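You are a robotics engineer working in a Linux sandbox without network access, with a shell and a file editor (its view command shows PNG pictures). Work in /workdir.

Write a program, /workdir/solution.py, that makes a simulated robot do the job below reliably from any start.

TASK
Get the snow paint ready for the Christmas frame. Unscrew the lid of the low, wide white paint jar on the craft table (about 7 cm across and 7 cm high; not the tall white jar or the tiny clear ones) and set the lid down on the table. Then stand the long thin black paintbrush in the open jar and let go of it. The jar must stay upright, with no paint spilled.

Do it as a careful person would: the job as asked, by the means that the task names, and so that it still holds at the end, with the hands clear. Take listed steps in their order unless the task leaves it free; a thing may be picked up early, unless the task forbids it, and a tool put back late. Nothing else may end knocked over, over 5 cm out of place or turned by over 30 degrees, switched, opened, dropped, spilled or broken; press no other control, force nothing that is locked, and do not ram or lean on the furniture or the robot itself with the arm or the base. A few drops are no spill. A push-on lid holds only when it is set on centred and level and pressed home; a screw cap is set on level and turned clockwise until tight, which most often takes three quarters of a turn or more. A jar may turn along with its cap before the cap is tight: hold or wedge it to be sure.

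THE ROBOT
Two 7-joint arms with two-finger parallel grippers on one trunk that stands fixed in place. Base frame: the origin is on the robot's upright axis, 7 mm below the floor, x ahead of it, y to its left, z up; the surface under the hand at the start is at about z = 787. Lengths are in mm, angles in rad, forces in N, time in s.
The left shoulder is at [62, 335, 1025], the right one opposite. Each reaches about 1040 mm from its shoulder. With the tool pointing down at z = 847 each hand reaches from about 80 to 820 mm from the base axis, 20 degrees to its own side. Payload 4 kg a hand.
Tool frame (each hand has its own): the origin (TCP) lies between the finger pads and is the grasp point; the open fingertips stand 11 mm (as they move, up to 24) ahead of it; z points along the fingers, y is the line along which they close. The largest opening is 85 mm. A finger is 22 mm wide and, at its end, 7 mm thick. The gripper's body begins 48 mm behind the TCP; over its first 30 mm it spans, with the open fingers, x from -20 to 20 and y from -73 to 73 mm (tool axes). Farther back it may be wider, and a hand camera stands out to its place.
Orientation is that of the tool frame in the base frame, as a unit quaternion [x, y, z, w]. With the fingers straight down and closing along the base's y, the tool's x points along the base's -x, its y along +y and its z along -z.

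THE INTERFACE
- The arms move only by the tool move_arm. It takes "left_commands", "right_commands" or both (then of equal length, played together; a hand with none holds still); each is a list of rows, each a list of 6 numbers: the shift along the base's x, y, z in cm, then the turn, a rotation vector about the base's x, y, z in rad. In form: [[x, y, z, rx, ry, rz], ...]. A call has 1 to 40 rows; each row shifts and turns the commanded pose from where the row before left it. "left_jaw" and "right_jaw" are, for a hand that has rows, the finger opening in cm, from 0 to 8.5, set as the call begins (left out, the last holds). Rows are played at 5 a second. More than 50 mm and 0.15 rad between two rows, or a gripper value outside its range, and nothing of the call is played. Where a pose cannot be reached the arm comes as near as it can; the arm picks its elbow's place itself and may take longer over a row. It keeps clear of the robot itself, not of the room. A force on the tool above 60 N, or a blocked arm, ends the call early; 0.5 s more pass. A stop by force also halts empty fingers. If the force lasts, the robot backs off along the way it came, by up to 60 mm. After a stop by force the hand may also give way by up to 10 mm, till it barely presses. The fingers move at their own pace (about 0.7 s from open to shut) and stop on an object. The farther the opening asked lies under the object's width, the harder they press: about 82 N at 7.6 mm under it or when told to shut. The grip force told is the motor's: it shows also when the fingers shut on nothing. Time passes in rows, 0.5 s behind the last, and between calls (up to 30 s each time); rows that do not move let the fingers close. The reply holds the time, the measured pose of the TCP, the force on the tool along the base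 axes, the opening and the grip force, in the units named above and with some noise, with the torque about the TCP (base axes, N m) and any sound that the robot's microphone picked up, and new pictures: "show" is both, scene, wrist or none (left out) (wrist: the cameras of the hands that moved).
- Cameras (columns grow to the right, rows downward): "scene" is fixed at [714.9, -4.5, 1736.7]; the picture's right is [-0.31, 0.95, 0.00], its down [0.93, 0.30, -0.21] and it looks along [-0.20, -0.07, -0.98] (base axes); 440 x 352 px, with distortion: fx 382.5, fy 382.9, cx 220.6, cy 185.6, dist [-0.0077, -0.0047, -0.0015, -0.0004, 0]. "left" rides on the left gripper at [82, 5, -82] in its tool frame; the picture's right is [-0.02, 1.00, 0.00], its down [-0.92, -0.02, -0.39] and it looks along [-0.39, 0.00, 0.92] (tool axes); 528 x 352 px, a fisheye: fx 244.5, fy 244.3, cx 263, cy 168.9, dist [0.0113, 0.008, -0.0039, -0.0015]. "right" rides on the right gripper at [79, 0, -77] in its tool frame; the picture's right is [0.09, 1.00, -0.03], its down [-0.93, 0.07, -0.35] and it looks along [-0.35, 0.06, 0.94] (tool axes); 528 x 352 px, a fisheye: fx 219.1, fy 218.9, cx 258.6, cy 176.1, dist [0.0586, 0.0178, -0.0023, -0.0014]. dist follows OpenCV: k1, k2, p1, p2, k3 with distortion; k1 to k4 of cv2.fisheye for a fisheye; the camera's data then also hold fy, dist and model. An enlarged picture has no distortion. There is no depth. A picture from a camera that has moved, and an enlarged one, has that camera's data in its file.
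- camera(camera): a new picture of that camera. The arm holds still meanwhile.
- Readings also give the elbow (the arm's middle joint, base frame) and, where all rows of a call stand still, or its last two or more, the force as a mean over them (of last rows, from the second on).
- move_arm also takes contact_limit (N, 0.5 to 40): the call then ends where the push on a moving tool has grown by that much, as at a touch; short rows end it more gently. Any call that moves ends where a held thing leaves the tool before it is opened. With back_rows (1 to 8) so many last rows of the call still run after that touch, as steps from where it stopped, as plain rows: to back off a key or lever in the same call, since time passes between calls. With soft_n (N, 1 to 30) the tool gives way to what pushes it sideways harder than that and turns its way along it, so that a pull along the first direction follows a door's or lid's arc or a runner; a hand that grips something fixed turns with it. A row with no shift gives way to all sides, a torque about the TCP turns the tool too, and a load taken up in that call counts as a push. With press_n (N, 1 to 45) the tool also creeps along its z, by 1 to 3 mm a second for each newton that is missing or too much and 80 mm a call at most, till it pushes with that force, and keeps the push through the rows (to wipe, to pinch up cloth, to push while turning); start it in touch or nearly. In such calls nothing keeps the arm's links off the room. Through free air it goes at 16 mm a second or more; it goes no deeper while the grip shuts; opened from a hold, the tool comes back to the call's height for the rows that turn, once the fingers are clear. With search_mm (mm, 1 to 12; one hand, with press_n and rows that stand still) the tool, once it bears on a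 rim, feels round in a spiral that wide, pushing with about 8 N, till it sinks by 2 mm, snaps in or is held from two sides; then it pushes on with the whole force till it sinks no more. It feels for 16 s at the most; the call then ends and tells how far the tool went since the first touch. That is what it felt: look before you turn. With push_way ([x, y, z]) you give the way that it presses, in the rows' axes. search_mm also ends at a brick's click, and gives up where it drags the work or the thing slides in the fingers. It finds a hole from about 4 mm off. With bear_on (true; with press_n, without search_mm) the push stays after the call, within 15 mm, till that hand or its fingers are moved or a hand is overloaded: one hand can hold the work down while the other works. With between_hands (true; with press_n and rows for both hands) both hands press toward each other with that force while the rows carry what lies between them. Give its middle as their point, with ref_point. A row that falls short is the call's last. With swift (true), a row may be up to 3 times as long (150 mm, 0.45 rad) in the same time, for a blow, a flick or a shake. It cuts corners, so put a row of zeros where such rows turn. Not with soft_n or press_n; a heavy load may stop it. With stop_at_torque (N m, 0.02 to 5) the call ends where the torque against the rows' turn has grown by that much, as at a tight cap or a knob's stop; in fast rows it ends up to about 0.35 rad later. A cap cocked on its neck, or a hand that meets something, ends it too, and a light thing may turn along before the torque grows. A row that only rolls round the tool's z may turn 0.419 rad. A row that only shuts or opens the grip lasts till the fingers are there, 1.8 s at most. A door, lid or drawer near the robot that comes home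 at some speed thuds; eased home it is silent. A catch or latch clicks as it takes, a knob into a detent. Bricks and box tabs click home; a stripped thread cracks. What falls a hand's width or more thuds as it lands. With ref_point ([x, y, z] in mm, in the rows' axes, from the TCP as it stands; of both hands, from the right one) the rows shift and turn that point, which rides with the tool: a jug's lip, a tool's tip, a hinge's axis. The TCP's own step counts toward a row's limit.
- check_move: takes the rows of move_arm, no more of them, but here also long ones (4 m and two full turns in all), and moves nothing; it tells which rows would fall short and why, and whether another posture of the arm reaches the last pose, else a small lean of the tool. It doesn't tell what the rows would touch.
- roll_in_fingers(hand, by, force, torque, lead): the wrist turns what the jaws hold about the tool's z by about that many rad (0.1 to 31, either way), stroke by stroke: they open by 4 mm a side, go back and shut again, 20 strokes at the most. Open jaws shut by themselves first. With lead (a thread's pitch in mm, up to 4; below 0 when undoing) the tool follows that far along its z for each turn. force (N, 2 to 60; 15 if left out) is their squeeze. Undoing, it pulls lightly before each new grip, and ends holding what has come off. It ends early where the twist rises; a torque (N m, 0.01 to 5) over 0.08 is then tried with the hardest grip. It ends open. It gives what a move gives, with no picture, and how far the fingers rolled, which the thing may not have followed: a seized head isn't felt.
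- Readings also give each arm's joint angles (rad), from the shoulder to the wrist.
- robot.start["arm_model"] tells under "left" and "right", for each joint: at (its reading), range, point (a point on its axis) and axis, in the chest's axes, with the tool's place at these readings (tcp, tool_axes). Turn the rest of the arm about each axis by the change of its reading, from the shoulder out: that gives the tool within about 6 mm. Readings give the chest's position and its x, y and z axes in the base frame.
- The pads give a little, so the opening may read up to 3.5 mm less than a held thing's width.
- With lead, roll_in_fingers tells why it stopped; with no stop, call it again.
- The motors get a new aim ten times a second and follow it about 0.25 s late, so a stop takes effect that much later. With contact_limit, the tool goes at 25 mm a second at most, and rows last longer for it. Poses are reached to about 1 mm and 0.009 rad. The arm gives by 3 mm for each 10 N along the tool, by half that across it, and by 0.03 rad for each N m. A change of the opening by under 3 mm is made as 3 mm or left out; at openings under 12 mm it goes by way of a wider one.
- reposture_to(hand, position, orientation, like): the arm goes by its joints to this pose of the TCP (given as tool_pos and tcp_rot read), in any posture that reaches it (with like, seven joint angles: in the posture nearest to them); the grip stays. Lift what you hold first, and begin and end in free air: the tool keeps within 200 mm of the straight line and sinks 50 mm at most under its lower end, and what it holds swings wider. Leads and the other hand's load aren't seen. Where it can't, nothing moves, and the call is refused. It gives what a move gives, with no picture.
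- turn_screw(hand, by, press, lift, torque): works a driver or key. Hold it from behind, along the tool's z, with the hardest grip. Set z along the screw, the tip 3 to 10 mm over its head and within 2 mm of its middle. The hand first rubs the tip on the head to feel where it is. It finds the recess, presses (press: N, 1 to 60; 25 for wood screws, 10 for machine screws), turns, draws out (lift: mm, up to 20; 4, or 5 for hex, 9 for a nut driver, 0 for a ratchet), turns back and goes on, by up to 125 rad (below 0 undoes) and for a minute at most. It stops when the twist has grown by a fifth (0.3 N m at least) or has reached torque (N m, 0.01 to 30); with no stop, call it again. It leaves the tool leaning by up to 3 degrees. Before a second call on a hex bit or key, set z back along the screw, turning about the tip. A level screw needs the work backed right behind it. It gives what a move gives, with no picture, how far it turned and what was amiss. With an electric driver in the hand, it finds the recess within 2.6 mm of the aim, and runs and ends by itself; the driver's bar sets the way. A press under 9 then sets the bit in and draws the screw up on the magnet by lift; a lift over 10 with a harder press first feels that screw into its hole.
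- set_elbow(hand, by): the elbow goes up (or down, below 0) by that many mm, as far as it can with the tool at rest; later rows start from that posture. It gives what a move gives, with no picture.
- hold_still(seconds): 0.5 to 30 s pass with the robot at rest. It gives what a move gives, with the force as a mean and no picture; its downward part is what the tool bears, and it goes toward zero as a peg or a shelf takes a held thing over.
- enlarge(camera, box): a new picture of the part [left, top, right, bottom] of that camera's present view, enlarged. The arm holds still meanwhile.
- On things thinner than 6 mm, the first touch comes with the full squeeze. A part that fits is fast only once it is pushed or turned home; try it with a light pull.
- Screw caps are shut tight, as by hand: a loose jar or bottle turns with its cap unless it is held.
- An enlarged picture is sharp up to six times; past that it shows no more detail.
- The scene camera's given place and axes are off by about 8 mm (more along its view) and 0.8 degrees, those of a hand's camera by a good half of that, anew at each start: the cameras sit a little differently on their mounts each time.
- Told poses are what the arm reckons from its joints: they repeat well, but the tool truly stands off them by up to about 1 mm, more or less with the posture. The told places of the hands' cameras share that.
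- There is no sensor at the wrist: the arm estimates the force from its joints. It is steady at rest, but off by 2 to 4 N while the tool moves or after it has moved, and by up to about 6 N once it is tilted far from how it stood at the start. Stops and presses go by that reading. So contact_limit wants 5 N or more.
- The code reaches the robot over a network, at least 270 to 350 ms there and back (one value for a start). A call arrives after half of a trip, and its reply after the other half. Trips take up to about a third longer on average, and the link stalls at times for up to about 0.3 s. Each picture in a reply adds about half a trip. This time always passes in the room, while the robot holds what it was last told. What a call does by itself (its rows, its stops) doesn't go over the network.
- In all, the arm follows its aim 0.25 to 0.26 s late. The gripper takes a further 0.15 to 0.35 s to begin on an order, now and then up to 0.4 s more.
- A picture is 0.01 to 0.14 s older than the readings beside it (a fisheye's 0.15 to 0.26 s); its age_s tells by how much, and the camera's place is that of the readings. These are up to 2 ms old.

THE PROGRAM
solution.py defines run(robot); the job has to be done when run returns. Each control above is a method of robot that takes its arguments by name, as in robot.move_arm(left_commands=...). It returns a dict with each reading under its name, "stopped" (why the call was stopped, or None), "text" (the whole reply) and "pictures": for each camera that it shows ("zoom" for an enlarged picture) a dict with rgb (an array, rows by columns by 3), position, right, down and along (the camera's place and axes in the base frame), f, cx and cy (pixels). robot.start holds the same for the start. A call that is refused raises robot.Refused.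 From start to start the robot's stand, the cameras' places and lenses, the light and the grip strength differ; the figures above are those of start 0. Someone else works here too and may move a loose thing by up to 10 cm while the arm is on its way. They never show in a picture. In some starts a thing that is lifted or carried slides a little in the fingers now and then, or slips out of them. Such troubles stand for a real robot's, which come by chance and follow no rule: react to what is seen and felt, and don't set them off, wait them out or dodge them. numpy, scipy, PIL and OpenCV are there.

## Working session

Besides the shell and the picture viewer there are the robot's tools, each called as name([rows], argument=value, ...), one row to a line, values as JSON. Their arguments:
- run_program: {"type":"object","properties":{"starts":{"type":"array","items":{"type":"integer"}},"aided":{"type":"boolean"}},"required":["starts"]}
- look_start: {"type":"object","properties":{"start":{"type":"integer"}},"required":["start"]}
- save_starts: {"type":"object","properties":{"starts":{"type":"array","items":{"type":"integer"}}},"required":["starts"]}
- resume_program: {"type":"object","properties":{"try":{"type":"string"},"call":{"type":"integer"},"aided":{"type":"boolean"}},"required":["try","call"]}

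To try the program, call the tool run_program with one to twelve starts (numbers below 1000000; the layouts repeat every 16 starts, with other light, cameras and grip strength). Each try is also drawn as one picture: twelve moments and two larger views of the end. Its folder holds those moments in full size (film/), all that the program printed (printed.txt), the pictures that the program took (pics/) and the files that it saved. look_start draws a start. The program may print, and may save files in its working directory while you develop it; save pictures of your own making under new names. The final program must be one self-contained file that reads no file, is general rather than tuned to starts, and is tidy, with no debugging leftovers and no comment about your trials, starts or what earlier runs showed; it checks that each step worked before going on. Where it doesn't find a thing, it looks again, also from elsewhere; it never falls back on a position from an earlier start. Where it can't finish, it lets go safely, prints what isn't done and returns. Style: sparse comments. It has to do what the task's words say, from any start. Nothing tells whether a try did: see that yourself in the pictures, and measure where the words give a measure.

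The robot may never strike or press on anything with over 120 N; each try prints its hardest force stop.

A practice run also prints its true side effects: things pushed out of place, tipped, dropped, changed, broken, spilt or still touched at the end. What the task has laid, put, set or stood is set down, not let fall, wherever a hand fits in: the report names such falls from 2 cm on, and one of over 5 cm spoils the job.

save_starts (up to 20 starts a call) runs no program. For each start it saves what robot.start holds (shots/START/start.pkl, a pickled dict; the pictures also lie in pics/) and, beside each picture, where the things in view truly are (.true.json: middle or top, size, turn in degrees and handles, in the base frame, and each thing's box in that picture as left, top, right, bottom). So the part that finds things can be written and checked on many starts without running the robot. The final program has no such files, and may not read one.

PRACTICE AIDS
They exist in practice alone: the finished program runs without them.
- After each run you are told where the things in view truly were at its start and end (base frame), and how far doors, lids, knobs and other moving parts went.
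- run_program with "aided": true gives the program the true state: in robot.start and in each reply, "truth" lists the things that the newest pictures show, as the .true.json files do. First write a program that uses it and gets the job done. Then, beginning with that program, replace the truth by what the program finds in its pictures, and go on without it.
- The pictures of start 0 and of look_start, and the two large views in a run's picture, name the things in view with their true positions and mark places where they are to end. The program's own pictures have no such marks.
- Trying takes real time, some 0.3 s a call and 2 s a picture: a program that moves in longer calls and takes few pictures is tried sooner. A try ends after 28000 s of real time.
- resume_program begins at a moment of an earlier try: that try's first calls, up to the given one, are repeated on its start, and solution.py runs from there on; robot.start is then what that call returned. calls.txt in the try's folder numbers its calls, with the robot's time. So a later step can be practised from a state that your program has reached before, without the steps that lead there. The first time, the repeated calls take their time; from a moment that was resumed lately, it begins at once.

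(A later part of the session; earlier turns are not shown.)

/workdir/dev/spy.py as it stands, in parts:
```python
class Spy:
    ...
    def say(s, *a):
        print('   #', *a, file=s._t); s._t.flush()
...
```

```bash
cd /workdir && grep -n "measure_table" src/*.py && diff solution.py /tmp/final_v54.py && echo same && cat src/f_job.py
```

```text
src/e_robot.py:154:    def measure_table(self, more_views, reaches):
src/f_job.py:83:        self.eyes.measure_table([], (40, 10))
src/f_job.py:105:        self.eyes.measure_table(views, (16, 6))
same

GOOD_JAR, FAIR_JAR, GOOD_LID, GOOD_BRUSH, FAIR_BRUSH = 0.72, 0.45, 0.55, 0.22, 0.13
HOLD_TILT, WATCH_YAW, WATCH_TILT, MOST_LEAN = np.radians([72, -86, 80, 46])
HALF_STROKE, THREAD_PITCH = 0.7, 4.0
JAR_SQUEEZE, LID_GRIP, CARRY_HEIGHT = 58, 21, 95
# The brush in the jar: its tip's mm past the axis and over the foot, then its lean in degrees.
IN_MOUTH, STANDING = (2, 42, 40.5), (23, 4.5, 40.5)
# A grasp of the brush: mm from its tip, then the hand's yaw and tilt against it in degrees.
STAND_GRASPS = [(grip, 0, tilt) for grip in (94, 125, 155) for tilt in (42, 36, 50, 30, 60, 22)]
SHIFT_GRASPS = [(grip, yaw, tilt) for tilt in (0, 30, 55) for grip in (94, 130, 60, 155, 40) for yaw in (0, 180)]
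LOOKOUTS = ((450, -300, 260), (0.5, 0.6)), ((560, -100, 240), (0.4, 0.7)), ((480, -250, 280), (-0.6, 0.2))


class Job:
    """The left hand holds the jar and later watches; the right one takes the lid and the brush."""

    def __init__(self, robot):
        readings = dict(robot.start)
        self.left, self.right = Hand(robot, readings, "left"), Hand(robot, readings, "right")
        self.eyes = Eyes(robot)
        self.jar = self.lid = self.rest_pose = None
        self.tight_places, self.tried_tips = [], []
        self.dipped = False

    def stand_back(self, lookout=LOOKOUTS[0]):
        place, attitude = lookout
        self.right.rise_to(self.eyes.table + 190)
        self.right.go(np.add(place, self.eyes.table * UP), attitude)
        self.right.postured = False

    def looks_around(self):
        """Views from all cameras: from where the hands are, then from elsewhere."""
        yield [self.eyes.look(camera) for camera in CAMERAS]
        for lookout in LOOKOUTS:
            self.stand_back(lookout)
            yield [self.eyes.look(camera) for camera in CAMERAS]

    def sight_round(self, shape, guess, cameras):
        views = [self.eyes.look_at(camera, guess.foot + shape[1].mean() * UP, 80) for camera in cameras]
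        return fit_round(views, shape, guess, guess.foot[2])

    def search_round(self, shape, regions, good=GOOD_JAR):
        for views in self.looks_around():
            guesses = [guess for centre, reach in regions for guess in find_round(views, shape, centre, reach)]
            for guess in sorted(guesses, key=lambda fit: -fit.score)[:3]:
                fit = guess if guess.score > 0.85 else self.sight_round(shape, guess, CAMERAS)
                say('search', guess, fit)
                if fit.score > good:
                    return fit
        return None

    def track_jar(self, shape):
        """Look at the jar anew; give how far it is from where it was thought to be."""
        before = Round(np.r_[self.jar.foot[:2], self.eyes.table], self.jar.scale)
        jar = self.sight_round(shape, before, ("left", "right"))
        say('jar', jar)
        if jar.score < (FAIR_JAR if gap(jar.foot, before.foot) < 5 else GOOD_JAR):
            jar = self.search_round(shape, [(before.foot, 200)])
        if jar is None:
            raise Trouble("the jar is no longer to be seen")
        self.jar = jar
        return gap(jar.foot, before.foot)

    def above_jar(self, height):
        return self.jar.foot + height * self.jar.scale * UP

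    def hold_yaw(self):
        """The yaw at which the left hand can come at the jar with an uncramped arm."""
        for yaw in bearing(self.jar.foot - self.left.shoulder) - np.arange(0.25, 1.0, 0.01):
            if gap(self.jar.foot - (150 + WRIST) * heading(yaw), self.left.shoulder) > 290:
                break
        return yaw

    def stand_yaw(self):
        """The brush comes in across the right arm's plane, which keeps the wrist bent."""
        return bearing(self.jar.foot - self.right.shoulder) - 0.75

    def watch_jar(self):
        position, attitude = self.above_jar(120) - 370 * heading(WATCH_YAW), (WATCH_YAW, WATCH_TILT)
        self.left.travel(position + self.left.into_reach(position, attitude), attitude)

    def find_jar(self):
        self.eyes.measure_table([], (40, 10))
        self.jar = self.search_round(SHUT_JAR, [(self.eyes.middle, 450)])
        if self.jar is None:
            raise Trouble("the jar is not to be seen")

    def wait_above_jar(self, yaw):
        above = self.above_jar(170)
        self.right.travel(above + self.right.into_reach(above), (yaw, 0))

    def stand_by(self):
        yaw = self.hold_yaw()
        self.wait_above_jar(yaw)
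        self.left.travel(self.above_jar(110) - 150 * heading(yaw), (yaw, HOLD_TILT), jaw=WIDE_OPEN)
        return yaw

    def back_off_left(self, distance):
        self.left.set_jaw(WIDE_OPEN)
        self.left.go(self.left.position - distance * self.left.axes[:, 2], step=20)

    def hold_jar(self):
        self.stand_by()
        views = [self.eyes.look("left"), self.eyes.look("right")]
        self.eyes.measure_table(views, (16, 6))
        say('table', self.eyes.table, len(self.eyes.table_points))
        for _ in range(5):
            self.track_jar(SHUT_JAR)
            yaw = self.stand_by()
            for back, height, options in ((90, 45, {}), (6, 30, {"contact_limit": 10})):
                target = self.above_jar(height) - back * heading(yaw)
                if not self.left.go(target, (yaw, HOLD_TILT), 20, **options) or self.track_jar(SHUT_JAR) > 4:
                    break
            else:
                self.left.set_jaw(71 * self.jar.scale)
                self.left.set_jaw(JAR_SQUEEZE * self.jar.scale)
                if self.left.holds:
                    return
            self.back_off_left(150 - back)
        raise Trouble("the left hand can't take hold of the jar")

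    def bring_jar_in_reach(self):
        shift, start = self.right.into_reach(self.above_jar(100)), self.left.position
        if shift.any():
            self.left.go(start + 12 * UP, step=5)
            self.left.go(start + 12 * UP + shift, step=10)
            self.left.lower_to_touch(start[2] - 1)
            self.jar.foot += shift
            self.track_jar(SHUT_JAR)

    def jar_stayed_down(self):
        views = [self.eyes.look("left"), self.eyes.look("right")]
        down, lifted = (fit_round(views, OPEN_JAR, self.jar, self.jar.foot[2] + rise) for rise in (0, 16))
        say('parted', down.score, lifted.score)
        return down.score > lifted.score + 0.04

    def lid_lifts_off(self):
        """Pull lightly: a lid that is still on the thread takes the other hand along, unless a grip slides."""
        def parted():
            return (self.right.position - start - self.left.position + left_start)[2]

        start, left_start = self.right.position, self.left.position
        self.right.play([row(3.5)] * 2 + [row()] * 2)
        say('pull', parted())
        if parted() < 2.5:
            self.right.play([row(-3.5)] * 2)
            return False
        self.right.go(start + 18 * UP, step=5, contact_limit=12)
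        if parted() > 14 and self.jar_stayed_down():
            return True
        self.left.set_jaw(self.left.opening + 6)
        self.right.go(start, step=5, contact_limit=8)
        self.left.go(left_start)
        self.left.set_jaw(JAR_SQUEEZE * self.jar.scale)
        return False

    def turn_lid(self, loose):
        """Turn the lid stroke by stroke until it comes away; a loose one is first tried as it is."""
        hand, width, turn = self.right, 64 * self.jar.scale, HALF_STROKE / 5
        self.rest_pose = self.above_jar(66) + 6 * UP, (self.left.attitude[0] - HALF_STROKE, 0)
        hand.go(self.above_jar(105), self.rest_pose[1], jaw=width + 15)
        if not hand.go(*self.rest_pose, 10, contact_limit=10):
            return False
        hand.set_jaw(width - 9)
        if loose and self.lid_lifts_off():
            return True
        height, rise = hand.position[2], THREAD_PITCH * turn / (2 * np.pi)
        for _ in range(9):
            hand.play([row()] + [row(rise, turn)] * 10, jaw=width - 9)
            height += 10 * rise
            if not (hand.holds and self.left.holds):
                break
            if self.lid_lifts_off():
                return True
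            hand.play([row()] + [row((height - hand.position[2]) / 10, -turn)] * 10, jaw=width + 12)
        return False

    def unscrew_lid(self, loose=False):
        for attempt in range(4):
            self.hold_jar()
            self.bring_jar_in_reach()
            off = self.turn_lid(loose or attempt > 0)
            if not off:
                self.right.set_jaw(WIDE_OPEN)
                self.right.rise_to(self.eyes.table + 170)
            self.back_off_left(85)
            if off:
                self.watch_jar()
                return
        raise Trouble("the lid doesn't come off")

    def free_spot(self, near, need, taken):
        """A bare place with that much room round it; `taken` lists places and radii to keep off."""
        points, room = free_room(self.eyes.overview, self.eyes.table_points)
        for place, radius in taken + [(self.jar.foot, 55), (self.left.position, 110)]:
            room = np.minimum(room, gap(points, place) - radius)
        strain = np.maximum(np.abs(gap(points, self.right.shoulder) - 520) - 140, 0)
        return points[(10 * (np.maximum(need - room, 0) + strain) + gap(points, near)).argmin()]

    def put_down(self, position, attitude, slack):
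        """Lower what the right hand holds, and let go if it comes to rest within the slack of that pose."""
        hand = self.right
        hand.rise_to(self.eyes.table + CARRY_HEIGHT)
        if hand.holds:
            hand.go(np.r_[position[:2], hand.position[2]], attitude, 25)
        if hand.holds and hand.go(position + 15 * UP, attitude, 10, contact_limit=8):
            hand.lower_to_touch(position[2] - 10)
        down = hand.holds and np.linalg.norm(hand.position - position) < slack
        say('put down', position, hand.position, down)
        if down:
            hand.set_jaw(hand.opening + 16)
        hand.rise_to(self.eyes.table + (CARRY_HEIGHT if hand.holds else 150))
        return down

    def set_lid_down(self):
        """An early touch is first taken for a thing in the way, then for a lid that has slid in the fingers."""
        taken = [(self.jar.foot - back * heading(yaw), 20)
                 for back in (100, 170) for yaw in (self.stand_yaw(), WATCH_YAW)]
        for attempt in range(8):
            if not self.right.holds:
                self.pick_lid()
            spot = self.free_spot(self.right.position - 30 * EAST, 62, taken)
            self.rest_pose = spot + LID_GRIP * UP, self.right.attitude
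            if self.put_down(*self.rest_pose, 16 if attempt else 9):
                self.lid = Round(spot)
                return
            if self.right.holds:
                taken.append((spot, 30))
        raise Trouble("the lid doesn't come to lie on the table")

    def pick_lid(self):
        """Take up a lid that has slipped, from the jar's neck or from the table."""
        hand = self.right
        hand.rise_to(self.eyes.table + 170)
        hand.set_jaw(WIDE_OPEN)
        lid = self.search_round(LID_TOP, [(self.above_jar(55), 60), (self.jar.foot, 400)], GOOD_LID)
        if lid is None:
            raise Trouble("the lid is not to be seen")
        apart = gap(lid.foot, self.jar.foot)
        if apart < 5:
            self.unscrew_lid(loose=True)
            return
        yaw = wrap(2 * bearing(lid.foot - self.jar.foot)) / 2 if apart < 130 else 0
        above = np.r_[lid.foot[:2], self.eyes.table + 150]
        hand.go(above + hand.into_reach(above), (yaw, 0))
        lid = max(lid, self.sight_round(LID_TOP, lid, CAMERAS), key=lambda fit: fit.score)
        say('pick lid', lid)
        hand.go(lid.foot + 65 * UP, (yaw, 0), 20, jaw=64 * self.jar.scale + 17)
        hand.go(lid.foot + LID_GRIP * UP, (yaw, 0), 10, contact_limit=8)
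        hand.set_jaw(64 * self.jar.scale - 9)

    def head_in_sight(self, view, brush):
        """A finger's pale pad looks much like a head full of paint."""
        return not any(hand.hides(view.eye, brush.at(BRISTLES)) for hand in (self.left, self.right))

    def brush_sightings(self):
        by_the_jar = Brush(self.above_jar(BRUSH_RADIUS), heading(self.stand_yaw()))
        for view in itertools.chain.from_iterable(self.looks_around()):
            for guess in brush_candidates(view, self.dipped, self.eyes.middle + 80 * EAST, 400) + [by_the_jar]:
                brush = self.head_in_sight(view, guess) and self.sight_brush(view.camera, guess)
                say('brush', view.camera, guess, brush)
                if brush:
                    yield brush

    def search_brush(self):
        """The first good match, or else the best of all views; a place tried in vain counts for less."""
        best = None
        for brush in self.brush_sightings():
            brush.score *= 0.75 ** sum(gap(brush.tip, tip) < 15 for tip in self.tried_tips)
            if brush.score > (best.score if best else FAIR_BRUSH):
                best = brush
            if brush.score > GOOD_BRUSH:
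                break
        if not best:
            raise Trouble("the brush is not to be seen")
        self.tried_tips.append(best.tip)
        return self.with_slope(best)

    def with_slope(self, brush):
        """Near the jar, see from the side whether the brush leans on it."""
        if gap(brush.at(BRUSH_LENGTH / 2), self.jar.foot) < 140:
            side = self.sight_brush("left", brush, np.cross(brush.way, UP))
            say('slope', side)
            if side and side.score > FAIR_BRUSH / 2 and abs(side.way[2]) > 0.2:
                return side
        return brush

    def sight_brush(self, camera, guess, facing=UP):
        """The brush near the guess, or None; one that is faint or partly hidden counts only where it was expected."""
        view = self.eyes.look_at(camera, guess.at(BRUSH_LENGTH / 2), 125)
        for part in HANDLE_PARTS:
            brush = fit_brush(view, self.dipped, guess, unit(facing - facing @ guess.way * guess.way), part)
            say('part', part, round(float(brush.score), 2), round(np.linalg.norm(brush.tip - guess.tip)))
            if (brush.score > 0.06 and part == HANDLE_PARTS[0] and self.head_in_sight(view, brush)
                    or brush.score > 0.01 and np.linalg.norm(brush.tip - guess.tip) < 12):
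                return brush
        return None

    def pick_pose(self, brush, grasp):
        yaw, tilt = np.radians(grasp[1:]) + [bearing(brush.way), np.arcsin(brush.way[2])]
        attitude = np.array([self.right.own_yaw(yaw), tilt])
        return brush.at(grasp[0]) - BRUSH_RADIUS * UP - tool_axes(*attitude) @ PAD_CORNER, attitude

    def dip_pose(self, held, past, height, lean):
        attitude = self.stand_yaw(), np.radians(lean) - np.arctan2(held.way[0], held.way[2])
        tip = self.above_jar(height) + past * self.jar.scale * heading(attitude[0])
        return tip - tool_axes(*attitude) @ held.tip, attitude

    def hover_pose(self, held):
        """The tip over the jar's mouth, the brush as level as the arm can hold it there."""
        poses = [self.dip_pose(held, 0, 72, lean) for lean in range(90, 35, -5)]
        return min(poses, key=lambda pose: np.linalg.norm(self.right.into_reach(*pose)))

    def hand_fits(self, position, attitude):
        """Whether that pose of the right hand is in reach and clear of the things known."""
        body = position + HAND_SHAPE @ tool_axes(*attitude).T
        for thing, height in ((self.jar, 66), (self.lid, 26)):
            if ((gap(body, thing.foot) < 46) & (body[:, 2] < self.eyes.table + height)).any():
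                return False
        if any(gap(position, place) < 20 for place in self.tight_places):
            return False
        return abs(attitude[0] - self.right.middle_yaw) < 2.9 and not self.right.into_reach(position, attitude).any()

    def choose_grasp(self, brush):
        """A grasp and, if the brush can't go to the jar in it, a pose in which to lay it down more handily."""
        for grasp in STAND_GRASPS:
            position, attitude = self.pick_pose(brush, grasp)
            standing = self.dip_pose(brush.seen_from(position, tool_axes(*attitude)), *STANDING)
            if (abs(attitude[0] - self.stand_yaw()) < 1.5 and not self.right.into_reach(*standing).any()
                    and self.hand_fits(position, attitude) and self.right.reaches(position, attitude)):
                return grasp, None
        spot = self.free_spot(self.jar.foot + 150 * NORTH, 100, [(self.lid.foot, 40)]) + BRUSH_RADIUS * UP
        for grasp, way in itertools.product(SHIFT_GRASPS, heading(self.stand_yaw() + np.array([0, 0.5, -0.5]))):
            poses = [self.pick_pose(lying, grasp) for lying in (brush, Brush(spot + BRUSH_LENGTH / 2 * way, way))]
            if all(self.hand_fits(*pose) for pose in poses) and self.right.reaches(*poses[0]):
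                return grasp, poses[1]
        raise Trouble("the brush lies out of reach")

    def pick_brush(self, brush, grasp):
        """Give the brush in the tool's frame, or None if it wasn't caught as planned."""
        hand = self.right
        if not hand.postured:
            self.wait_above_jar(0)
        for height in (100, 45):
            position, attitude = self.pick_pose(brush, grasp)
            back = 0.75 * height * np.sin(attitude[1]) * heading(attitude[0])
            hand.go(position + height * UP - back, attitude, jaw=65)
            brush = self.sight_brush("right", brush)
            say('over brush', brush)
            if not brush or gap(self.pick_pose(brush, grasp)[0], position) > 25:
                return None
        position, attitude = self.rest_pose = self.pick_pose(brush, grasp)
        hand.go(position + 35 * UP, attitude, 15, jaw=24)
        if not hand.go(position + 8 * UP, attitude, 10, contact_limit=8):
            self.tight_places.append(position)
            return None
        hand.lower_to_touch(position[2] - 7)
        hand.play([row(-3.5)])
        last = self.sight_brush("right", brush)
        if not last or gap(last.tip, brush.tip) > 12:
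            return None
        hand.set_jaw(0)
        held = brush.seen_from(hand.position, hand.axes)
        held.tip[1] = held.way[1] = 0
        return held if hand.holds and hand.opening < 12 else None

    def sight_held(self, held):
        """The held brush in the tool's frame, corrected for any slide that the left camera sees."""
        position, axes = self.right.position, self.right.axes
        brush = self.sight_brush("left", Brush(position + axes @ held.tip, unit(axes @ held.way)), axes[:, 1])
        say('held', brush, brush and brush.seen_from(position, axes))
        return brush.seen_from(position, axes) if brush else held

    def dip_brush(self, held):
        """Tip the held brush into the jar; True once it reaches the bottom."""
        hand = self.right
        hand.rise_to(self.eyes.table + CARRY_HEIGHT + 5)
        for _ in range(4):
            if not (hand.holds and hand.go(*self.hover_pose(held), 25)):
                break
            if self.track_jar(OPEN_JAR) > 10:
                self.watch_jar()
                continue
            held = self.sight_held(held)
            if np.linalg.norm(held.tip) < 90:
                break
            standing, self.dipped = self.dip_pose(held, *STANDING), True
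            if hand.go(*self.dip_pose(held, *IN_MOUTH), 5):
                hand.go(*standing, 5, contact_limit=6)
            jar = self.sight_round(OPEN_JAR, self.jar, ("left", "right"))
            say('still', jar, hand.position - standing[0])
            if not hand.holds:
                break
            jar_stayed = jar.score > FAIR_JAR and gap(jar.foot, self.jar.foot) < 10
            if jar_stayed and np.linalg.norm(hand.position - standing[0]) < 10:
                return True
            hand.go(*self.dip_pose(held, *IN_MOUTH), 10)
        return False

    def brush_in_jar(self):
        self.right.rise_to(self.eyes.table + 190)
        self.track_jar(OPEN_JAR)
        side_view, top_view = (self.eyes.look_at(hand, self.above_jar(70), 140) for hand in ("left", "right"))
        brush = leaning_brush(side_view, top_view, self.jar)
        say('stands', brush)
        return brush if brush.score > 0.3 else None

    def draw_brush(self, brush):
        """Like pick_brush, for a brush that hangs aslant in the jar."""
        hand, (_, attitude) = self.right, self.pick_pose(brush, STAND_GRASPS[0])
        hand.go(brush.at(115) + 90 * UP, attitude, jaw=45)
        hand.go(brush.at(115) + 8 * UP, attitude, 10, contact_limit=6)
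        hand.set_jaw(0)
        if not hand.holds:
            return None
        held = brush.seen_from(hand.position, hand.axes)
        hand.go(hand.position - 30 * brush.way + 4 * UP, step=5)
        hand.rise_to(hand.position[2] + 40)
        return held

    def stand_brush(self):
        hand, in_jar = self.right, None
        for _ in range(12):
            if in_jar:
                held, handier = self.draw_brush(in_jar), None
            else:
                brush = self.search_brush()
                grasp, handier = self.choose_grasp(brush)
                say('grasp', grasp, handier)
                held = self.pick_brush(brush, grasp)
            if not held:
                hand.set_jaw(hand.opening + 20)
            elif handier:
                self.put_down(*handier, 40)
            elif self.dip_brush(held):
                hand.set_jaw(14)
                hand.set_jaw(45)
            elif hand.holds:
                self.put_down(*self.rest_pose, 40)
            if hand.holds:
                raise Trouble("the brush can't be laid down")
            in_jar = self.brush_in_jar()
            if not in_jar:
                self.stand_back()
            elif np.arccos(-in_jar.way[2]) < MOST_LEAN:
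                return
        raise Trouble("the brush doesn't stay in the fingers or in the jar")

    def clear_hands(self):
        """Set down what is still held and take both hands away."""
        if self.left.holds:
            self.right.set_jaw(WIDE_OPEN)
            self.right.rise_to(self.eyes.table + 170)
            self.back_off_left(120)
        if self.right.holds:
            self.put_down(*self.rest_pose, np.inf)
        self.right.rise_to(self.eyes.table + 190)
        self.right.go(np.add(LOOKOUTS[0][0], self.eyes.table * UP), (self.right.attitude[0], 0))


def run(robot):
    job = Job(robot)
    steps = [("find the jar", job.find_jar), ("unscrew the lid", job.unscrew_lid),
             ("set the lid down", job.set_lid_down), ("stand the brush in the jar", job.stand_brush)]
    try:
        while steps:
            steps[0][1]()
            steps.pop(0)
        print("Done: the lid lies on the table and the brush stands in the jar.")
    except (Trouble, robot.Refused) as trouble:
        print(f"Not done: {', '.join(name for name, _ in steps)} ({trouble}).")
    with suppress(robot.Refused):
        job.clear_hands()
```

```bash
cd /workdir && sed -i 's/self.eyes.measure_table(views, (16, 6))/self.eyes.measure_table(views, (40, 16, 6))/' src/f_job.py && python3 dev/build.py final && grep -c "say(" solution.py; awk 'length>120' solution.py | wc -l; diff solution.py /tmp/final_v54.py; cp solution.py /tmp/final_v55.py; rm -rf /tmp/src_v55; cp -r src /tmp/src_v55; python3 -c "import ast;ast.parse(open('solution.py').read())"; wc -l solution.py
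```

```text
1004 lines
0
0
649c649
<         self.eyes.measure_table(views, (40, 16, 6))
---
>         self.eyes.measure_table(views, (16, 6))
1004 solution.py
```

run_program(starts=[411099,433117,444126,455135,466144,477153,488162,499171,510180,521189,532198,543207])

```text
start 411099: the program ran to its end; ended at 200 s after 104 calls; force stops 0; side effects: none; picture: runs/056_start411099/film.png
truly, at the start (base frame, mm): snow paint jar middle [585.0, -64.0, 809.0], turned -90.0 degrees; fine paintbrush middle [752.0, 160.0, 784.0], turned 26.0 degrees; snow paint jar lid middle [585.0, -64.0, 839.0], turned -90.0 degrees; soft dusting brush middle [611.0, -225.0, 786.0], turned -55.0 degrees; flat paintbrush middle [665.0, -216.0, 785.0], turned -58.0 degrees; small sorting dish middle [750.0, -98.0, 794.0], turned -125.0 degrees; clear wrapper middle [688.0, 178.0, 786.0], its own corners [[654.0, 181.0, 781.0], [662.0, 157.0, 781.0], [720.0, 183.0, 781.0], [715.0, 197.0, 781.0]], 72% lying open
truly, at the end (base frame, mm): snow paint jar middle [585.0, -64.0, 809.0], turned -86.0 degrees; fine paintbrush middle [553.0, -57.0, 853.0], turned -15.0 degrees; clear wrapper middle [688.0, 178.0, 786.0], its own corners [[654.0, 181.0, 781.0], [662.0, 157.0, 781.0], [720.0, 183.0, 781.0], [715.0, 197.0, 781.0]], 72% lying open; fox card middle [633.0, 476.0, 782.0], turned -69.0 degrees; Christmas frame middle [800.0, 335.0, 795.0], turned -83.0 degrees; paper deer cutout middle [712.0, 491.0, 782.0], turned 26.0 degrees; frosted paper sprig middle [688.0, 508.0, 781.0], turned 48.0 degrees; snow paint jar lid middle [482.0, -122.0, 789.0], turned -44.0 degrees; paste spatula middle [780.0, 105.0, 788.0], turned -144.0 degrees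; soft dusting brush middle [611.0, -225.0, 786.0], turned -55.0 degrees; paper leaf sprig middle [772.0, 504.0, 781.0], turned -65.0 degrees; paper hat cutout middle [656.0, 583.0, 782.0], turned 104.0 degrees; paper baubles cutout middle [708.0, 565.0, 782.0], turned -128.0 degrees; snow flake jar lid middle [790.0, 518.0, 787.0], turned -145.0 degrees; paper snowball cutout middle [726.0, 578.0, 781.0], turned 14.0 degrees; plywood sledge shape middle [690.0, 599.0, 783.0], turned 73.0 degrees
Done: the lid lies on the table and the brush stands in the jar.

start 433117: the program ran to its end; ended at 193 s after 100 calls; force stops 0; side effects: none; picture: runs/056_start433117/film.png
truly, at the start (base frame, mm): snow paint jar middle [562.0, -90.0, 814.0], turned -87.0 degrees; fine paintbrush middle [764.0, 95.0, 789.0], turned 21.0 degrees; snow paint jar lid middle [562.0, -90.0, 844.0], turned -87.0 degrees; soft dusting brush middle [605.0, -251.0, 791.0], turned -104.0 degrees; flat paintbrush middle [686.0, -209.0, 791.0], turned -81.0 degrees; sponge middle [729.0, -373.0, 802.0]; small sorting dish middle [792.0, -119.0, 799.0], turned -53.0 degrees; paste spatula middle [787.0, 38.0, 793.0], turned -148.0 degrees
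truly, at the end (base frame, mm): snow paint jar middle [562.0, -91.0, 814.0], turned -88.0 degrees; fine paintbrush middle [530.0, -83.0, 858.0], turned -16.0 degrees; fox card middle [673.0, 379.0, 787.0], turned -90.0 degrees; clear wrapper middle [701.0, 118.0, 791.0], its own corners [[667.0, 123.0, 786.0], [674.0, 99.0, 786.0], [734.0, 120.0, 786.0], [730.0, 135.0, 787.0]], 72% lying open; frosted paper sprig middle [728.0, 447.0, 786.0], turned 44.0 degrees; paper deer cutout middle [751.0, 427.0, 787.0], turned 22.0 degrees; snow paint jar lid middle [459.0, -149.0, 794.0], turned -47.0 degrees; soft dusting brush middle [605.0, -251.0, 791.0], turned -104.0 degrees; Christmas frame middle [826.0, 265.0, 800.0], turned -88.0 degrees; paper hat cutout middle [702.0, 525.0, 787.0], turned 100.0 degrees; paper leaf middle [782.0, 445.0, 787.0], turned -131.0 degrees; paper leaf middle [778.0, 471.0, 787.0], turned -37.0 degrees; paper baubles cutout middle [753.0, 503.0, 788.0], turned -132.0 degrees; paper leaf sprig middle [812.0, 436.0, 786.0], turned -70.0 degrees; plywood sledge shape middle [738.0, 538.0, 789.0], turned 68.0 degrees; paste spatula middle [787.0, 38.0, 793.0], turned -148.0 degrees
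Done: the lid lies on the table and the brush stands in the jar.

start 444126: the program ran to its end; ended at 184 s after 100 calls; force stops 0; side effects: none; picture: runs/056_start444126/film.png
truly, at the start (base frame, mm): snow paint jar middle [621.0, -170.0, 804.0], turned -88.0 degrees; fine paintbrush middle [803.0, 22.0, 779.0], turned 19.0 degrees; snow paint jar lid middle [621.0, -170.0, 834.0], turned -88.0 degrees; soft dusting brush middle [624.0, -372.0, 781.0], turned -88.0 degrees
truly, at the end (base frame, mm): snow paint jar middle [620.0, -170.0, 804.0], turned -87.0 degrees; fine paintbrush middle [590.0, -156.0, 848.0], turned -27.0 degrees; clear wrapper middle [741.0, 47.0, 781.0], its own corners [[707.0, 53.0, 776.0], [713.0, 29.0, 776.0], [774.0, 48.0, 776.0], [770.0, 63.0, 776.0]], 72% lying open; snow paint jar lid middle [508.0, -206.0, 784.0], turned -46.0 degrees; fox card middle [736.0, 403.0, 776.0], turned 102.0 degrees; frosted paper sprig middle [779.0, 374.0, 776.0], turned 42.0 degrees; paper deer cutout middle [801.0, 354.0, 777.0], turned 20.0 degrees; Christmas frame middle [871.0, 189.0, 790.0], turned -90.0 degrees; soft dusting brush middle [624.0, -372.0, 781.0], turned -88.0 degrees; paper hat cutout middle [756.0, 453.0, 777.0], turned 98.0 degrees; paper leaf middle [830.0, 397.0, 777.0], turned -39.0 degrees; paste spatula middle [824.0, -36.0, 783.0], turned -150.0 degrees; paper baubles cutout middle [805.0, 429.0, 777.0], turned -134.0 degrees; paper leaf sprig middle [862.0, 361.0, 776.0], turned -72.0 degrees; paper leaf middle [833.0, 412.0, 776.0], turned -87.0 degrees; plywood sledge shape middle [792.0, 465.0, 778.0], turned 66.0 degrees
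Done: the lid lies on the table and the brush stands in the jar.

start 455135: the program ran to its end; ended at 194 s after 100 calls; force stops 0; side effects: none; picture: runs/056_start455135/film.png
truly, at the start (base frame, mm): snow paint jar middle [598.0, -105.0, 814.0], turned -111.0 degrees; fine paintbrush middle [778.0, 113.0, 789.0], turned 21.0 degrees; soft dusting brush middle [589.0, -228.0, 791.0], turned -127.0 degrees; snow paint jar lid middle [598.0, -105.0, 844.0], turned -111.0 degrees; flat paintbrush middle [676.0, -234.0, 790.0], turned -84.0 degrees; clear wrapper middle [716.0, 136.0, 791.0], its own corners [[682.0, 142.0, 786.0], [688.0, 117.0, 786.0], [748.0, 138.0, 786.0], [745.0, 153.0, 786.0]], 72% lying open; paste spatula middle [802.0, 56.0, 793.0], turned -149.0 degrees; sponge middle [773.0, -334.0, 802.0]
truly, at the end (base frame, mm): snow paint jar middle [598.0, -106.0, 814.0], turned -111.0 degrees; fine paintbrush middle [567.0, -96.0, 857.0], turned -20.0 degrees; clear wrapper middle [716.0, 136.0, 791.0], its own corners [[682.0, 142.0, 786.0], [688.0, 117.0, 786.0], [748.0, 138.0, 786.0], [745.0, 153.0, 786.0]], 72% lying open; snow paint jar lid middle [491.0, -154.0, 793.0], turned -69.0 degrees; Christmas frame middle [841.0, 283.0, 800.0], turned -88.0 degrees; paper deer cutout middle [766.0, 446.0, 786.0], turned 21.0 degrees; frosted paper sprig middle [743.0, 465.0, 786.0], turned 44.0 degrees; soft dusting brush middle [589.0, -228.0, 791.0], turned -127.0 degrees; fox card middle [729.0, 485.0, 786.0], turned 127.0 degrees; paste spatula middle [802.0, 56.0, 793.0], turned -149.0 degrees; paper leaf middle [797.0, 462.0, 786.0], turned -131.0 degrees; paper leaf middle [793.0, 489.0, 786.0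], turned -37.0 degrees; paper leaf sprig middle [827.0, 454.0, 786.0], turned -70.0 degrees; paper baubles cutout middle [768.0, 521.0, 787.0], turned -132.0 degrees; flat paintbrush middle [676.0, -234.0, 790.0], turned -84.0 degrees; snow flake jar lid middle [846.0, 466.0, 792.0], turned -150.0 degrees
Done: the lid lies on the table and the brush stands in the jar.

start 466144: the program ran to its end; ended at 208 s after 109 calls; force stops 0; side effects: none; picture: runs/056_start466144/film.png
truly, at the start (base frame, mm): snow paint jar middle [584.0, -137.0, 816.0], turned -105.0 degrees; fine paintbrush middle [786.0, 32.0, 791.0], turned 17.0 degrees; snow paint jar lid middle [584.0, -137.0, 846.0], turned -105.0 degrees; clear wrapper middle [725.0, 60.0, 793.0], its own corners [[691.0, 67.0, 788.0], [696.0, 42.0, 788.0], [757.0, 59.0, 788.0], [755.0, 74.0, 788.0]], 72% lying open; soft dusting brush middle [599.0, -309.0, 793.0], turned -94.0 degrees
truly, at the end (base frame, mm): snow paint jar middle [584.0, -137.0, 816.0], turned -107.0 degrees; fine paintbrush middle [554.0, -125.0, 859.0], turned -23.0 degrees; fox card middle [697.0, 350.0, 788.0], turned -83.0 degrees; clear wrapper middle [725.0, 60.0, 793.0], its own corners [[691.0, 67.0, 788.0], [696.0, 42.0, 788.0], [757.0, 59.0, 788.0], [755.0, 74.0, 788.0]], 72% lying open; snow paint jar lid middle [475.0, -183.0, 795.0], turned -64.0 degrees; frosted paper sprig middle [774.0, 385.0, 788.0], turned 40.0 degrees; soft dusting brush middle [599.0, -309.0, 793.0], turned -94.0 degrees; paper deer cutout middle [795.0, 365.0, 788.0], turned 18.0 degrees; Christmas frame middle [859.0, 198.0, 802.0], turned -92.0 degrees; paper hat cutout middle [753.0, 465.0, 788.0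], turned 96.0 degrees; flat paintbrush middle [672.0, -322.0, 792.0], turned -87.0 degrees; paste spatula middle [805.0, -27.0, 795.0], turned -152.0 degrees; small sorting dish middle [715.0, -163.0, 800.0], turned -78.0 degrees; sponge middle [761.0, -400.0, 804.0]
Done: the lid lies on the table and the brush stands in the jar.

start 477153: the program ran to its end; ended at 195 s after 100 calls; force stops 0; side effects: none; picture: runs/056_start477153/film.png
truly, at the start (base frame, mm): snow paint jar middle [565.0, -51.0, 799.0], turned -100.0 degrees; fine paintbrush middle [749.0, 135.0, 774.0], turned 25.0 degrees; snow paint jar lid middle [565.0, -51.0, 829.0], turned -100.0 degrees; soft dusting brush middle [587.0, -210.0, 776.0], turned -79.0 degrees; clear wrapper middle [685.0, 154.0, 776.0], its own corners [[651.0, 157.0, 771.0], [660.0, 133.0, 771.0], [718.0, 158.0, 771.0], [713.0, 173.0, 771.0]], 72% lying open; flat paintbrush middle [650.0, -226.0, 775.0], turned -88.0 degrees; paste spatula middle [777.0, 80.0, 778.0], turned -144.0 degrees; small sorting dish middle [709.0, -59.0, 784.0], turned -39.0 degrees
truly, at the end (base frame, mm): snow paint jar middle [565.0, -51.0, 799.0], turned -100.0 degrees; fine paintbrush middle [533.0, -44.0, 842.0], turned -13.0 degrees; fox card middle [599.0, 470.0, 771.0], turned -4.0 degrees; clear wrapper middle [685.0, 154.0, 776.0], its own corners [[651.0, 157.0, 771.0], [660.0, 133.0, 771.0], [718.0, 158.0, 771.0], [713.0, 173.0, 771.0]], 72% lying open; frosted paper sprig middle [690.0, 484.0, 771.0], turned 48.0 degrees; paper deer cutout middle [714.0, 466.0, 771.0], turned 26.0 degrees; Christmas frame middle [800.0, 309.0, 785.0], turned -84.0 degrees; paper leaf middle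 [744.0, 485.0, 771.0], turned -127.0 degrees; paper hat cutout middle [659.0, 560.0, 771.0], turned 104.0 degrees; soft dusting brush middle [587.0, -210.0, 776.0], turned -79.0 degrees; paper leaf middle [738.0, 512.0, 771.0], turned -33.0 degrees; paper baubles cutout middle [711.0, 541.0, 772.0], turned -128.0 degrees; snow paint jar lid middle [467.0, -114.0, 778.0], turned -59.0 degrees; paper leaf sprig middle [774.0, 479.0, 771.0], turned -66.0 degrees; plywood sledge shape middle [694.0, 575.0, 773.0], turned 72.0 degrees; paper snowball cutout middle [729.0, 554.0, 771.0], turned 14.0 degrees
Done: the lid lies on the table and the brush stands in the jar.

start 488162: the program ran to its end; ended at 194 s after 100 calls; force stops 0; side effects: none; picture: runs/056_start488162/film.png
truly, at the start (base frame, mm): snow paint jar middle [545.0, -193.0, 803.0], turned -97.0 degrees; fine paintbrush middle [755.0, -8.0, 778.0], turned 17.0 degrees; snow paint jar lid middle [545.0, -193.0, 833.0], turned -97.0 degrees; soft dusting brush middle [543.0, -357.0, 780.0], turned -73.0 degrees; flat paintbrush middle [630.0, -348.0, 779.0], turned -87.0 degrees; clear wrapper middle [693.0, 20.0, 780.0], its own corners [[660.0, 27.0, 775.0], [665.0, 2.0, 775.0], [726.0, 19.0, 775.0], [723.0, 34.0, 775.0]], 72% lying open
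truly, at the end (base frame, mm): snow paint jar middle [545.0, -193.0, 803.0], turned -97.0 degrees; fine paintbrush middle [515.0, -180.0, 846.0], turned -26.0 degrees; fox card middle [681.0, 330.0, 775.0], turned 117.0 degrees; snow paint jar lid middle [434.0, -230.0, 783.0], turned -55.0 degrees; clear wrapper middle [693.0, 20.0, 780.0], its own corners [[660.0, 27.0, 775.0], [665.0, 2.0, 775.0], [726.0, 19.0, 775.0], [723.0, 34.0, 775.0]], 72% lying open; soft dusting brush middle [543.0, -357.0, 780.0], turned -73.0 degrees; frosted paper sprig middle [742.0, 346.0, 775.0], turned 40.0 degrees; paper deer cutout middle [763.0, 325.0, 776.0], turned 18.0 degrees; flat paintbrush middle [630.0, -348.0, 779.0], turned -87.0 degrees; Christmas frame middle [828.0, 158.0, 789.0], turned -92.0 degrees; paper hat cutout middle [721.0, 425.0, 776.0], turned 96.0 degrees; paste spatula middle [774.0, -67.0, 782.0], turned -152.0 degrees; sponge middle [729.0, -427.0, 791.0]; small sorting dish middle [754.0, -293.0, 787.0], turned -36.0 degrees
Done: the lid lies on the table and the brush stands in the jar.

start 499171: the program ran to its end; ended at 196 s after 100 calls; force stops 0; side effects: none; picture: runs/056_start499171/film.png
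truly, at the start (base frame, mm): snow paint jar middle [601.0, -104.0, 813.0], turned -113.0 degrees; fine paintbrush middle [795.0, 68.0, 788.0], turned 17.0 degrees; snow paint jar lid middle [601.0, -104.0, 843.0], turned -113.0 degrees; soft dusting brush middle [592.0, -293.0, 790.0], turned -49.0 degrees; clear wrapper middle [734.0, 95.0, 790.0], its own corners [[700.0, 102.0, 785.0], [706.0, 77.0, 785.0], [767.0, 95.0, 785.0], [764.0, 110.0, 785.0]], 72% lying open; flat paintbrush middle [679.0, -264.0, 789.0], turned -81.0 degrees
truly, at the end (base frame, mm): snow paint jar middle [601.0, -104.0, 813.0], turned -113.0 degrees; fine paintbrush middle [569.0, -94.0, 856.0], turned -20.0 degrees; fox card middle [699.0, 423.0, 785.0], turned -41.0 degrees; clear wrapper middle [734.0, 95.0, 790.0], its own corners [[700.0, 102.0, 785.0], [706.0, 77.0, 785.0], [767.0, 95.0, 785.0], [764.0, 110.0, 785.0]], 72% lying open; paper leaf middle [794.0, 383.0, 785.0], turned 83.0 degrees; snow paint jar lid middle [495.0, -155.0, 793.0], turned -71.0 degrees; soft dusting brush middle [592.0, -293.0, 790.0], turned -49.0 degrees; Christmas frame middle [868.0, 233.0, 799.0], turned -92.0 degrees; flat paintbrush middle [679.0, -264.0, 789.0], turned -81.0 degrees; paste spatula middle [815.0, 9.0, 792.0], turned -152.0 degrees; sponge middle [775.0, -370.0, 801.0]; small sorting dish middle [764.0, -190.0, 798.0], turned -111.0 degrees
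Done: the lid lies on the table and the brush stands in the jar.

start 510180: the program ran to its end; ended at 189 s after 100 calls; force stops 0; side effects: none; picture: runs/056_start510180/film.png
truly, at the start (base frame, mm): snow paint jar middle [613.0, -130.0, 817.0], turned -94.0 degrees; fine paintbrush middle [803.0, 41.0, 792.0], turned 22.0 degrees; snow paint jar lid middle [613.0, -130.0, 847.0], turned -94.0 degrees; soft dusting brush middle [622.0, -334.0, 794.0], turned -51.0 degrees; flat paintbrush middle [667.0, -277.0, 793.0], turned -54.0 degrees; clear wrapper middle [740.0, 63.0, 794.0], its own corners [[706.0, 68.0, 789.0], [713.0, 43.0, 789.0], [773.0, 66.0, 789.0], [769.0, 80.0, 789.0]], 72% lying open
truly, at the end (base frame, mm): snow paint jar middle [612.0, -130.0, 817.0], turned -94.0 degrees; fine paintbrush middle [581.0, -120.0, 860.0], turned -22.0 degrees; fox card middle [718.0, 353.0, 789.0], turned -100.0 degrees; clear wrapper middle [740.0, 63.0, 794.0], its own corners [[706.0, 68.0, 789.0], [713.0, 43.0, 789.0], [773.0, 66.0, 789.0], [769.0, 80.0, 789.0]], 72% lying open; frosted paper sprig middle [761.0, 392.0, 789.0], turned 45.0 degrees; paper deer cutout middle [784.0, 373.0, 790.0], turned 23.0 degrees; snow paint jar lid middle [504.0, -172.0, 797.0], turned -53.0 degrees; Christmas frame middle [862.0, 212.0, 803.0], turned -87.0 degrees; soft dusting brush middle [622.0, -334.0, 794.0], turned -51.0 degrees; paper leaf sprig middle [845.0, 383.0, 789.0], turned -69.0 degrees; flat paintbrush middle [667.0, -277.0, 793.0], turned -54.0 degrees; snow flake jar lid middle [864.0, 395.0, 795.0], turned -149.0 degrees; paste spatula middle [828.0, -16.0, 796.0], turned -147.0 degrees; paper leaf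 sprig middle [917.0, 376.0, 790.0], turned -160.0 degrees; word tag middle [929.0, 367.0, 789.0], turned -168.0 degrees; paper berry cutout middle [943.0, 344.0, 789.0], turned 146.0 degrees
Done: the lid lies on the table and the brush stands in the jar.

start 521189: the program ran to its end; ended at 196 s after 101 calls; force stops 0; side effects: none; picture: runs/056_start521189/film.png
truly, at the start (base frame, mm): snow paint jar middle [577.0, -66.0, 806.0], turned -89.0 degrees; fine paintbrush middle [774.0, 149.0, 781.0], turned 24.0 degrees; snow paint jar lid middle [577.0, -66.0, 836.0], turned -89.0 degrees; soft dusting brush middle [616.0, -233.0, 783.0], turned -75.0 degrees; flat paintbrush middle [683.0, -212.0, 782.0], turned -88.0 degrees; small sorting dish middle [781.0, -125.0, 790.0], turned -47.0 degrees
truly, at the end (base frame, mm): snow paint jar middle [577.0, -67.0, 806.0], turned -87.0 degrees; fine paintbrush middle [545.0, -60.0, 849.0], turned -15.0 degrees; clear wrapper middle [710.0, 169.0, 783.0], its own corners [[676.0, 172.0, 778.0], [684.0, 148.0, 778.0], [742.0, 172.0, 778.0], [738.0, 187.0, 778.0]], 72% lying open; Christmas frame middle [828.0, 321.0, 792.0], turned -85.0 degrees; snow paint jar lid middle [474.0, -123.0, 786.0], turned -47.0 degrees; soft dusting brush middle [616.0, -233.0, 783.0], turned -75.0 degrees; paste spatula middle [800.0, 92.0, 785.0], turned -146.0 degrees; flat paintbrush middle [683.0, -212.0, 782.0], turned -88.0 degrees; sponge middle [784.0, -331.0, 794.0]; holly leaf middle [946.0, 136.0, 780.0], turned -89.0 degrees
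Done: the lid lies on the table and the brush stands in the jar.

start 532198: the program ran to its end; ended at 191 s after 100 calls; force stops 0; side effects: none; picture: runs/056_start532198/film.png
truly, at the start (base frame, mm): snow paint jar middle [582.0, -87.0, 808.0], turned -102.0 degrees; fine paintbrush middle [750.0, 157.0, 783.0], turned 29.0 degrees; snow paint jar lid middle [582.0, -87.0, 838.0], turned -102.0 degrees; soft dusting brush middle [678.0, -261.0, 785.0], turned -71.0 degrees; flat paintbrush middle [694.0, -165.0, 784.0], turned -71.0 degrees; clear wrapper middle [685.0, 172.0, 785.0], its own corners [[651.0, 172.0, 780.0], [661.0, 149.0, 780.0], [717.0, 178.0, 780.0], [711.0, 192.0, 780.0]], 72% lying open; paste spatula middle [781.0, 104.0, 787.0], turned -141.0 degrees
truly, at the end (base frame, mm): snow paint jar middle [581.0, -88.0, 808.0], turned -103.0 degrees; fine paintbrush middle [550.0, -80.0, 852.0], turned -18.0 degrees; clear wrapper middle [685.0, 172.0, 785.0], its own corners [[651.0, 172.0, 780.0], [661.0, 149.0, 780.0], [717.0, 178.0, 780.0], [711.0, 192.0, 780.0]], 72% lying open; Christmas frame middle [789.0, 334.0, 794.0], turned -80.0 degrees; paper deer cutout middle [692.0, 485.0, 781.0], turned 29.0 degrees; frosted paper sprig middle [667.0, 501.0, 780.0], turned 51.0 degrees; fox card middle [612.0, 528.0, 780.0], turned -79.0 degrees; snow paint jar lid middle [474.0, -140.0, 788.0], turned -62.0 degrees; paste spatula middle [781.0, 104.0, 787.0], turned -141.0 degrees; paper leaf middle [721.0, 506.0, 780.0], turned -123.0 degrees; paper leaf sprig middle [752.0, 502.0, 780.0], turned -62.0 degrees; paper leaf middle [714.0, 532.0, 780.0], turned -29.0 degrees; paper hat cutout middle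 [631.0, 575.0, 781.0], turned 107.0 degrees; paper baubles cutout middle [684.0, 560.0, 781.0], turned -125.0 degrees; snow flake jar lid middle [769.0, 516.0, 786.0], turned -142.0 degrees; soft dusting brush middle [678.0, -261.0, 785.0], turned -71.0 degrees
Done: the lid lies on the table and the brush stands in the jar.

start 543207: the program ran to its end; ended at 201 s after 104 calls; force stops 0; side effects: none; picture: runs/056_start543207/film.png
truly, at the start (base frame, mm): snow paint jar middle [574.0, -53.0, 815.0], turned -81.0 degrees; fine paintbrush middle [762.0, 177.0, 790.0], turned 25.0 degrees; snow paint jar lid middle [574.0, -53.0, 845.0], turned -81.0 degrees; soft dusting brush middle [644.0, -252.0, 792.0], turned -89.0 degrees; flat paintbrush middle [675.0, -146.0, 792.0], turned -74.0 degrees
truly, at the end (base frame, mm): snow paint jar middle [574.0, -54.0, 815.0], turned -81.0 degrees; fine paintbrush middle [543.0, -47.0, 859.0], turned -15.0 degrees; clear wrapper middle [698.0, 196.0, 792.0], its own corners [[664.0, 198.0, 787.0], [672.0, 175.0, 787.0], [731.0, 200.0, 787.0], [726.0, 214.0, 788.0]], 72% lying open; Christmas frame middle [812.0, 351.0, 801.0], turned -84.0 degrees; paper deer cutout middle [726.0, 508.0, 788.0], turned 26.0 degrees; frosted paper sprig middle [702.0, 525.0, 787.0], turned 48.0 degrees; snow paint jar lid middle [475.0, -115.0, 795.0], turned -38.0 degrees; paste spatula middle [790.0, 121.0, 794.0], turned -144.0 degrees; soft dusting brush middle [644.0, -252.0, 792.0], turned -89.0 degrees; flat paintbrush middle [675.0, -146.0, 792.0], turned -74.0 degrees; small sorting dish middle [762.0, -24.0, 800.0], turned -129.0 degrees; sponge middle [785.0, -273.0, 803.0]; holly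 leaf middle [934.0, 168.0, 789.0], turned -88.0 degrees; black star charm middle [962.0, 388.0, 789.0], turned 100.0 degrees; snow flake jar middle [975.0, 313.0, 807.0], turned -88.0 degrees
Done: the lid lies on the table and the brush stands in the jar.
```

```bash
cd /workdir && cat dev/seq.sh; dev/seq.sh 056 2>&1 | cut -c1-400
```

```text
#!/bin/bash
for r in "$@"; do awk '{printf "%s", ($1%10==0?"("$1")":"") (substr($4,1,2)=="mo"?"m":(substr($4,1,2)=="ca"?"c":(substr($4,1,2)=="en"?"e":"["substr($4,1,5)"]")))}' /workdir/runs/$r/calls.txt; echo; done
awk: fatal: cannot open file `/workdir/runs/056/calls.txt' for reading: No such file or directory
```

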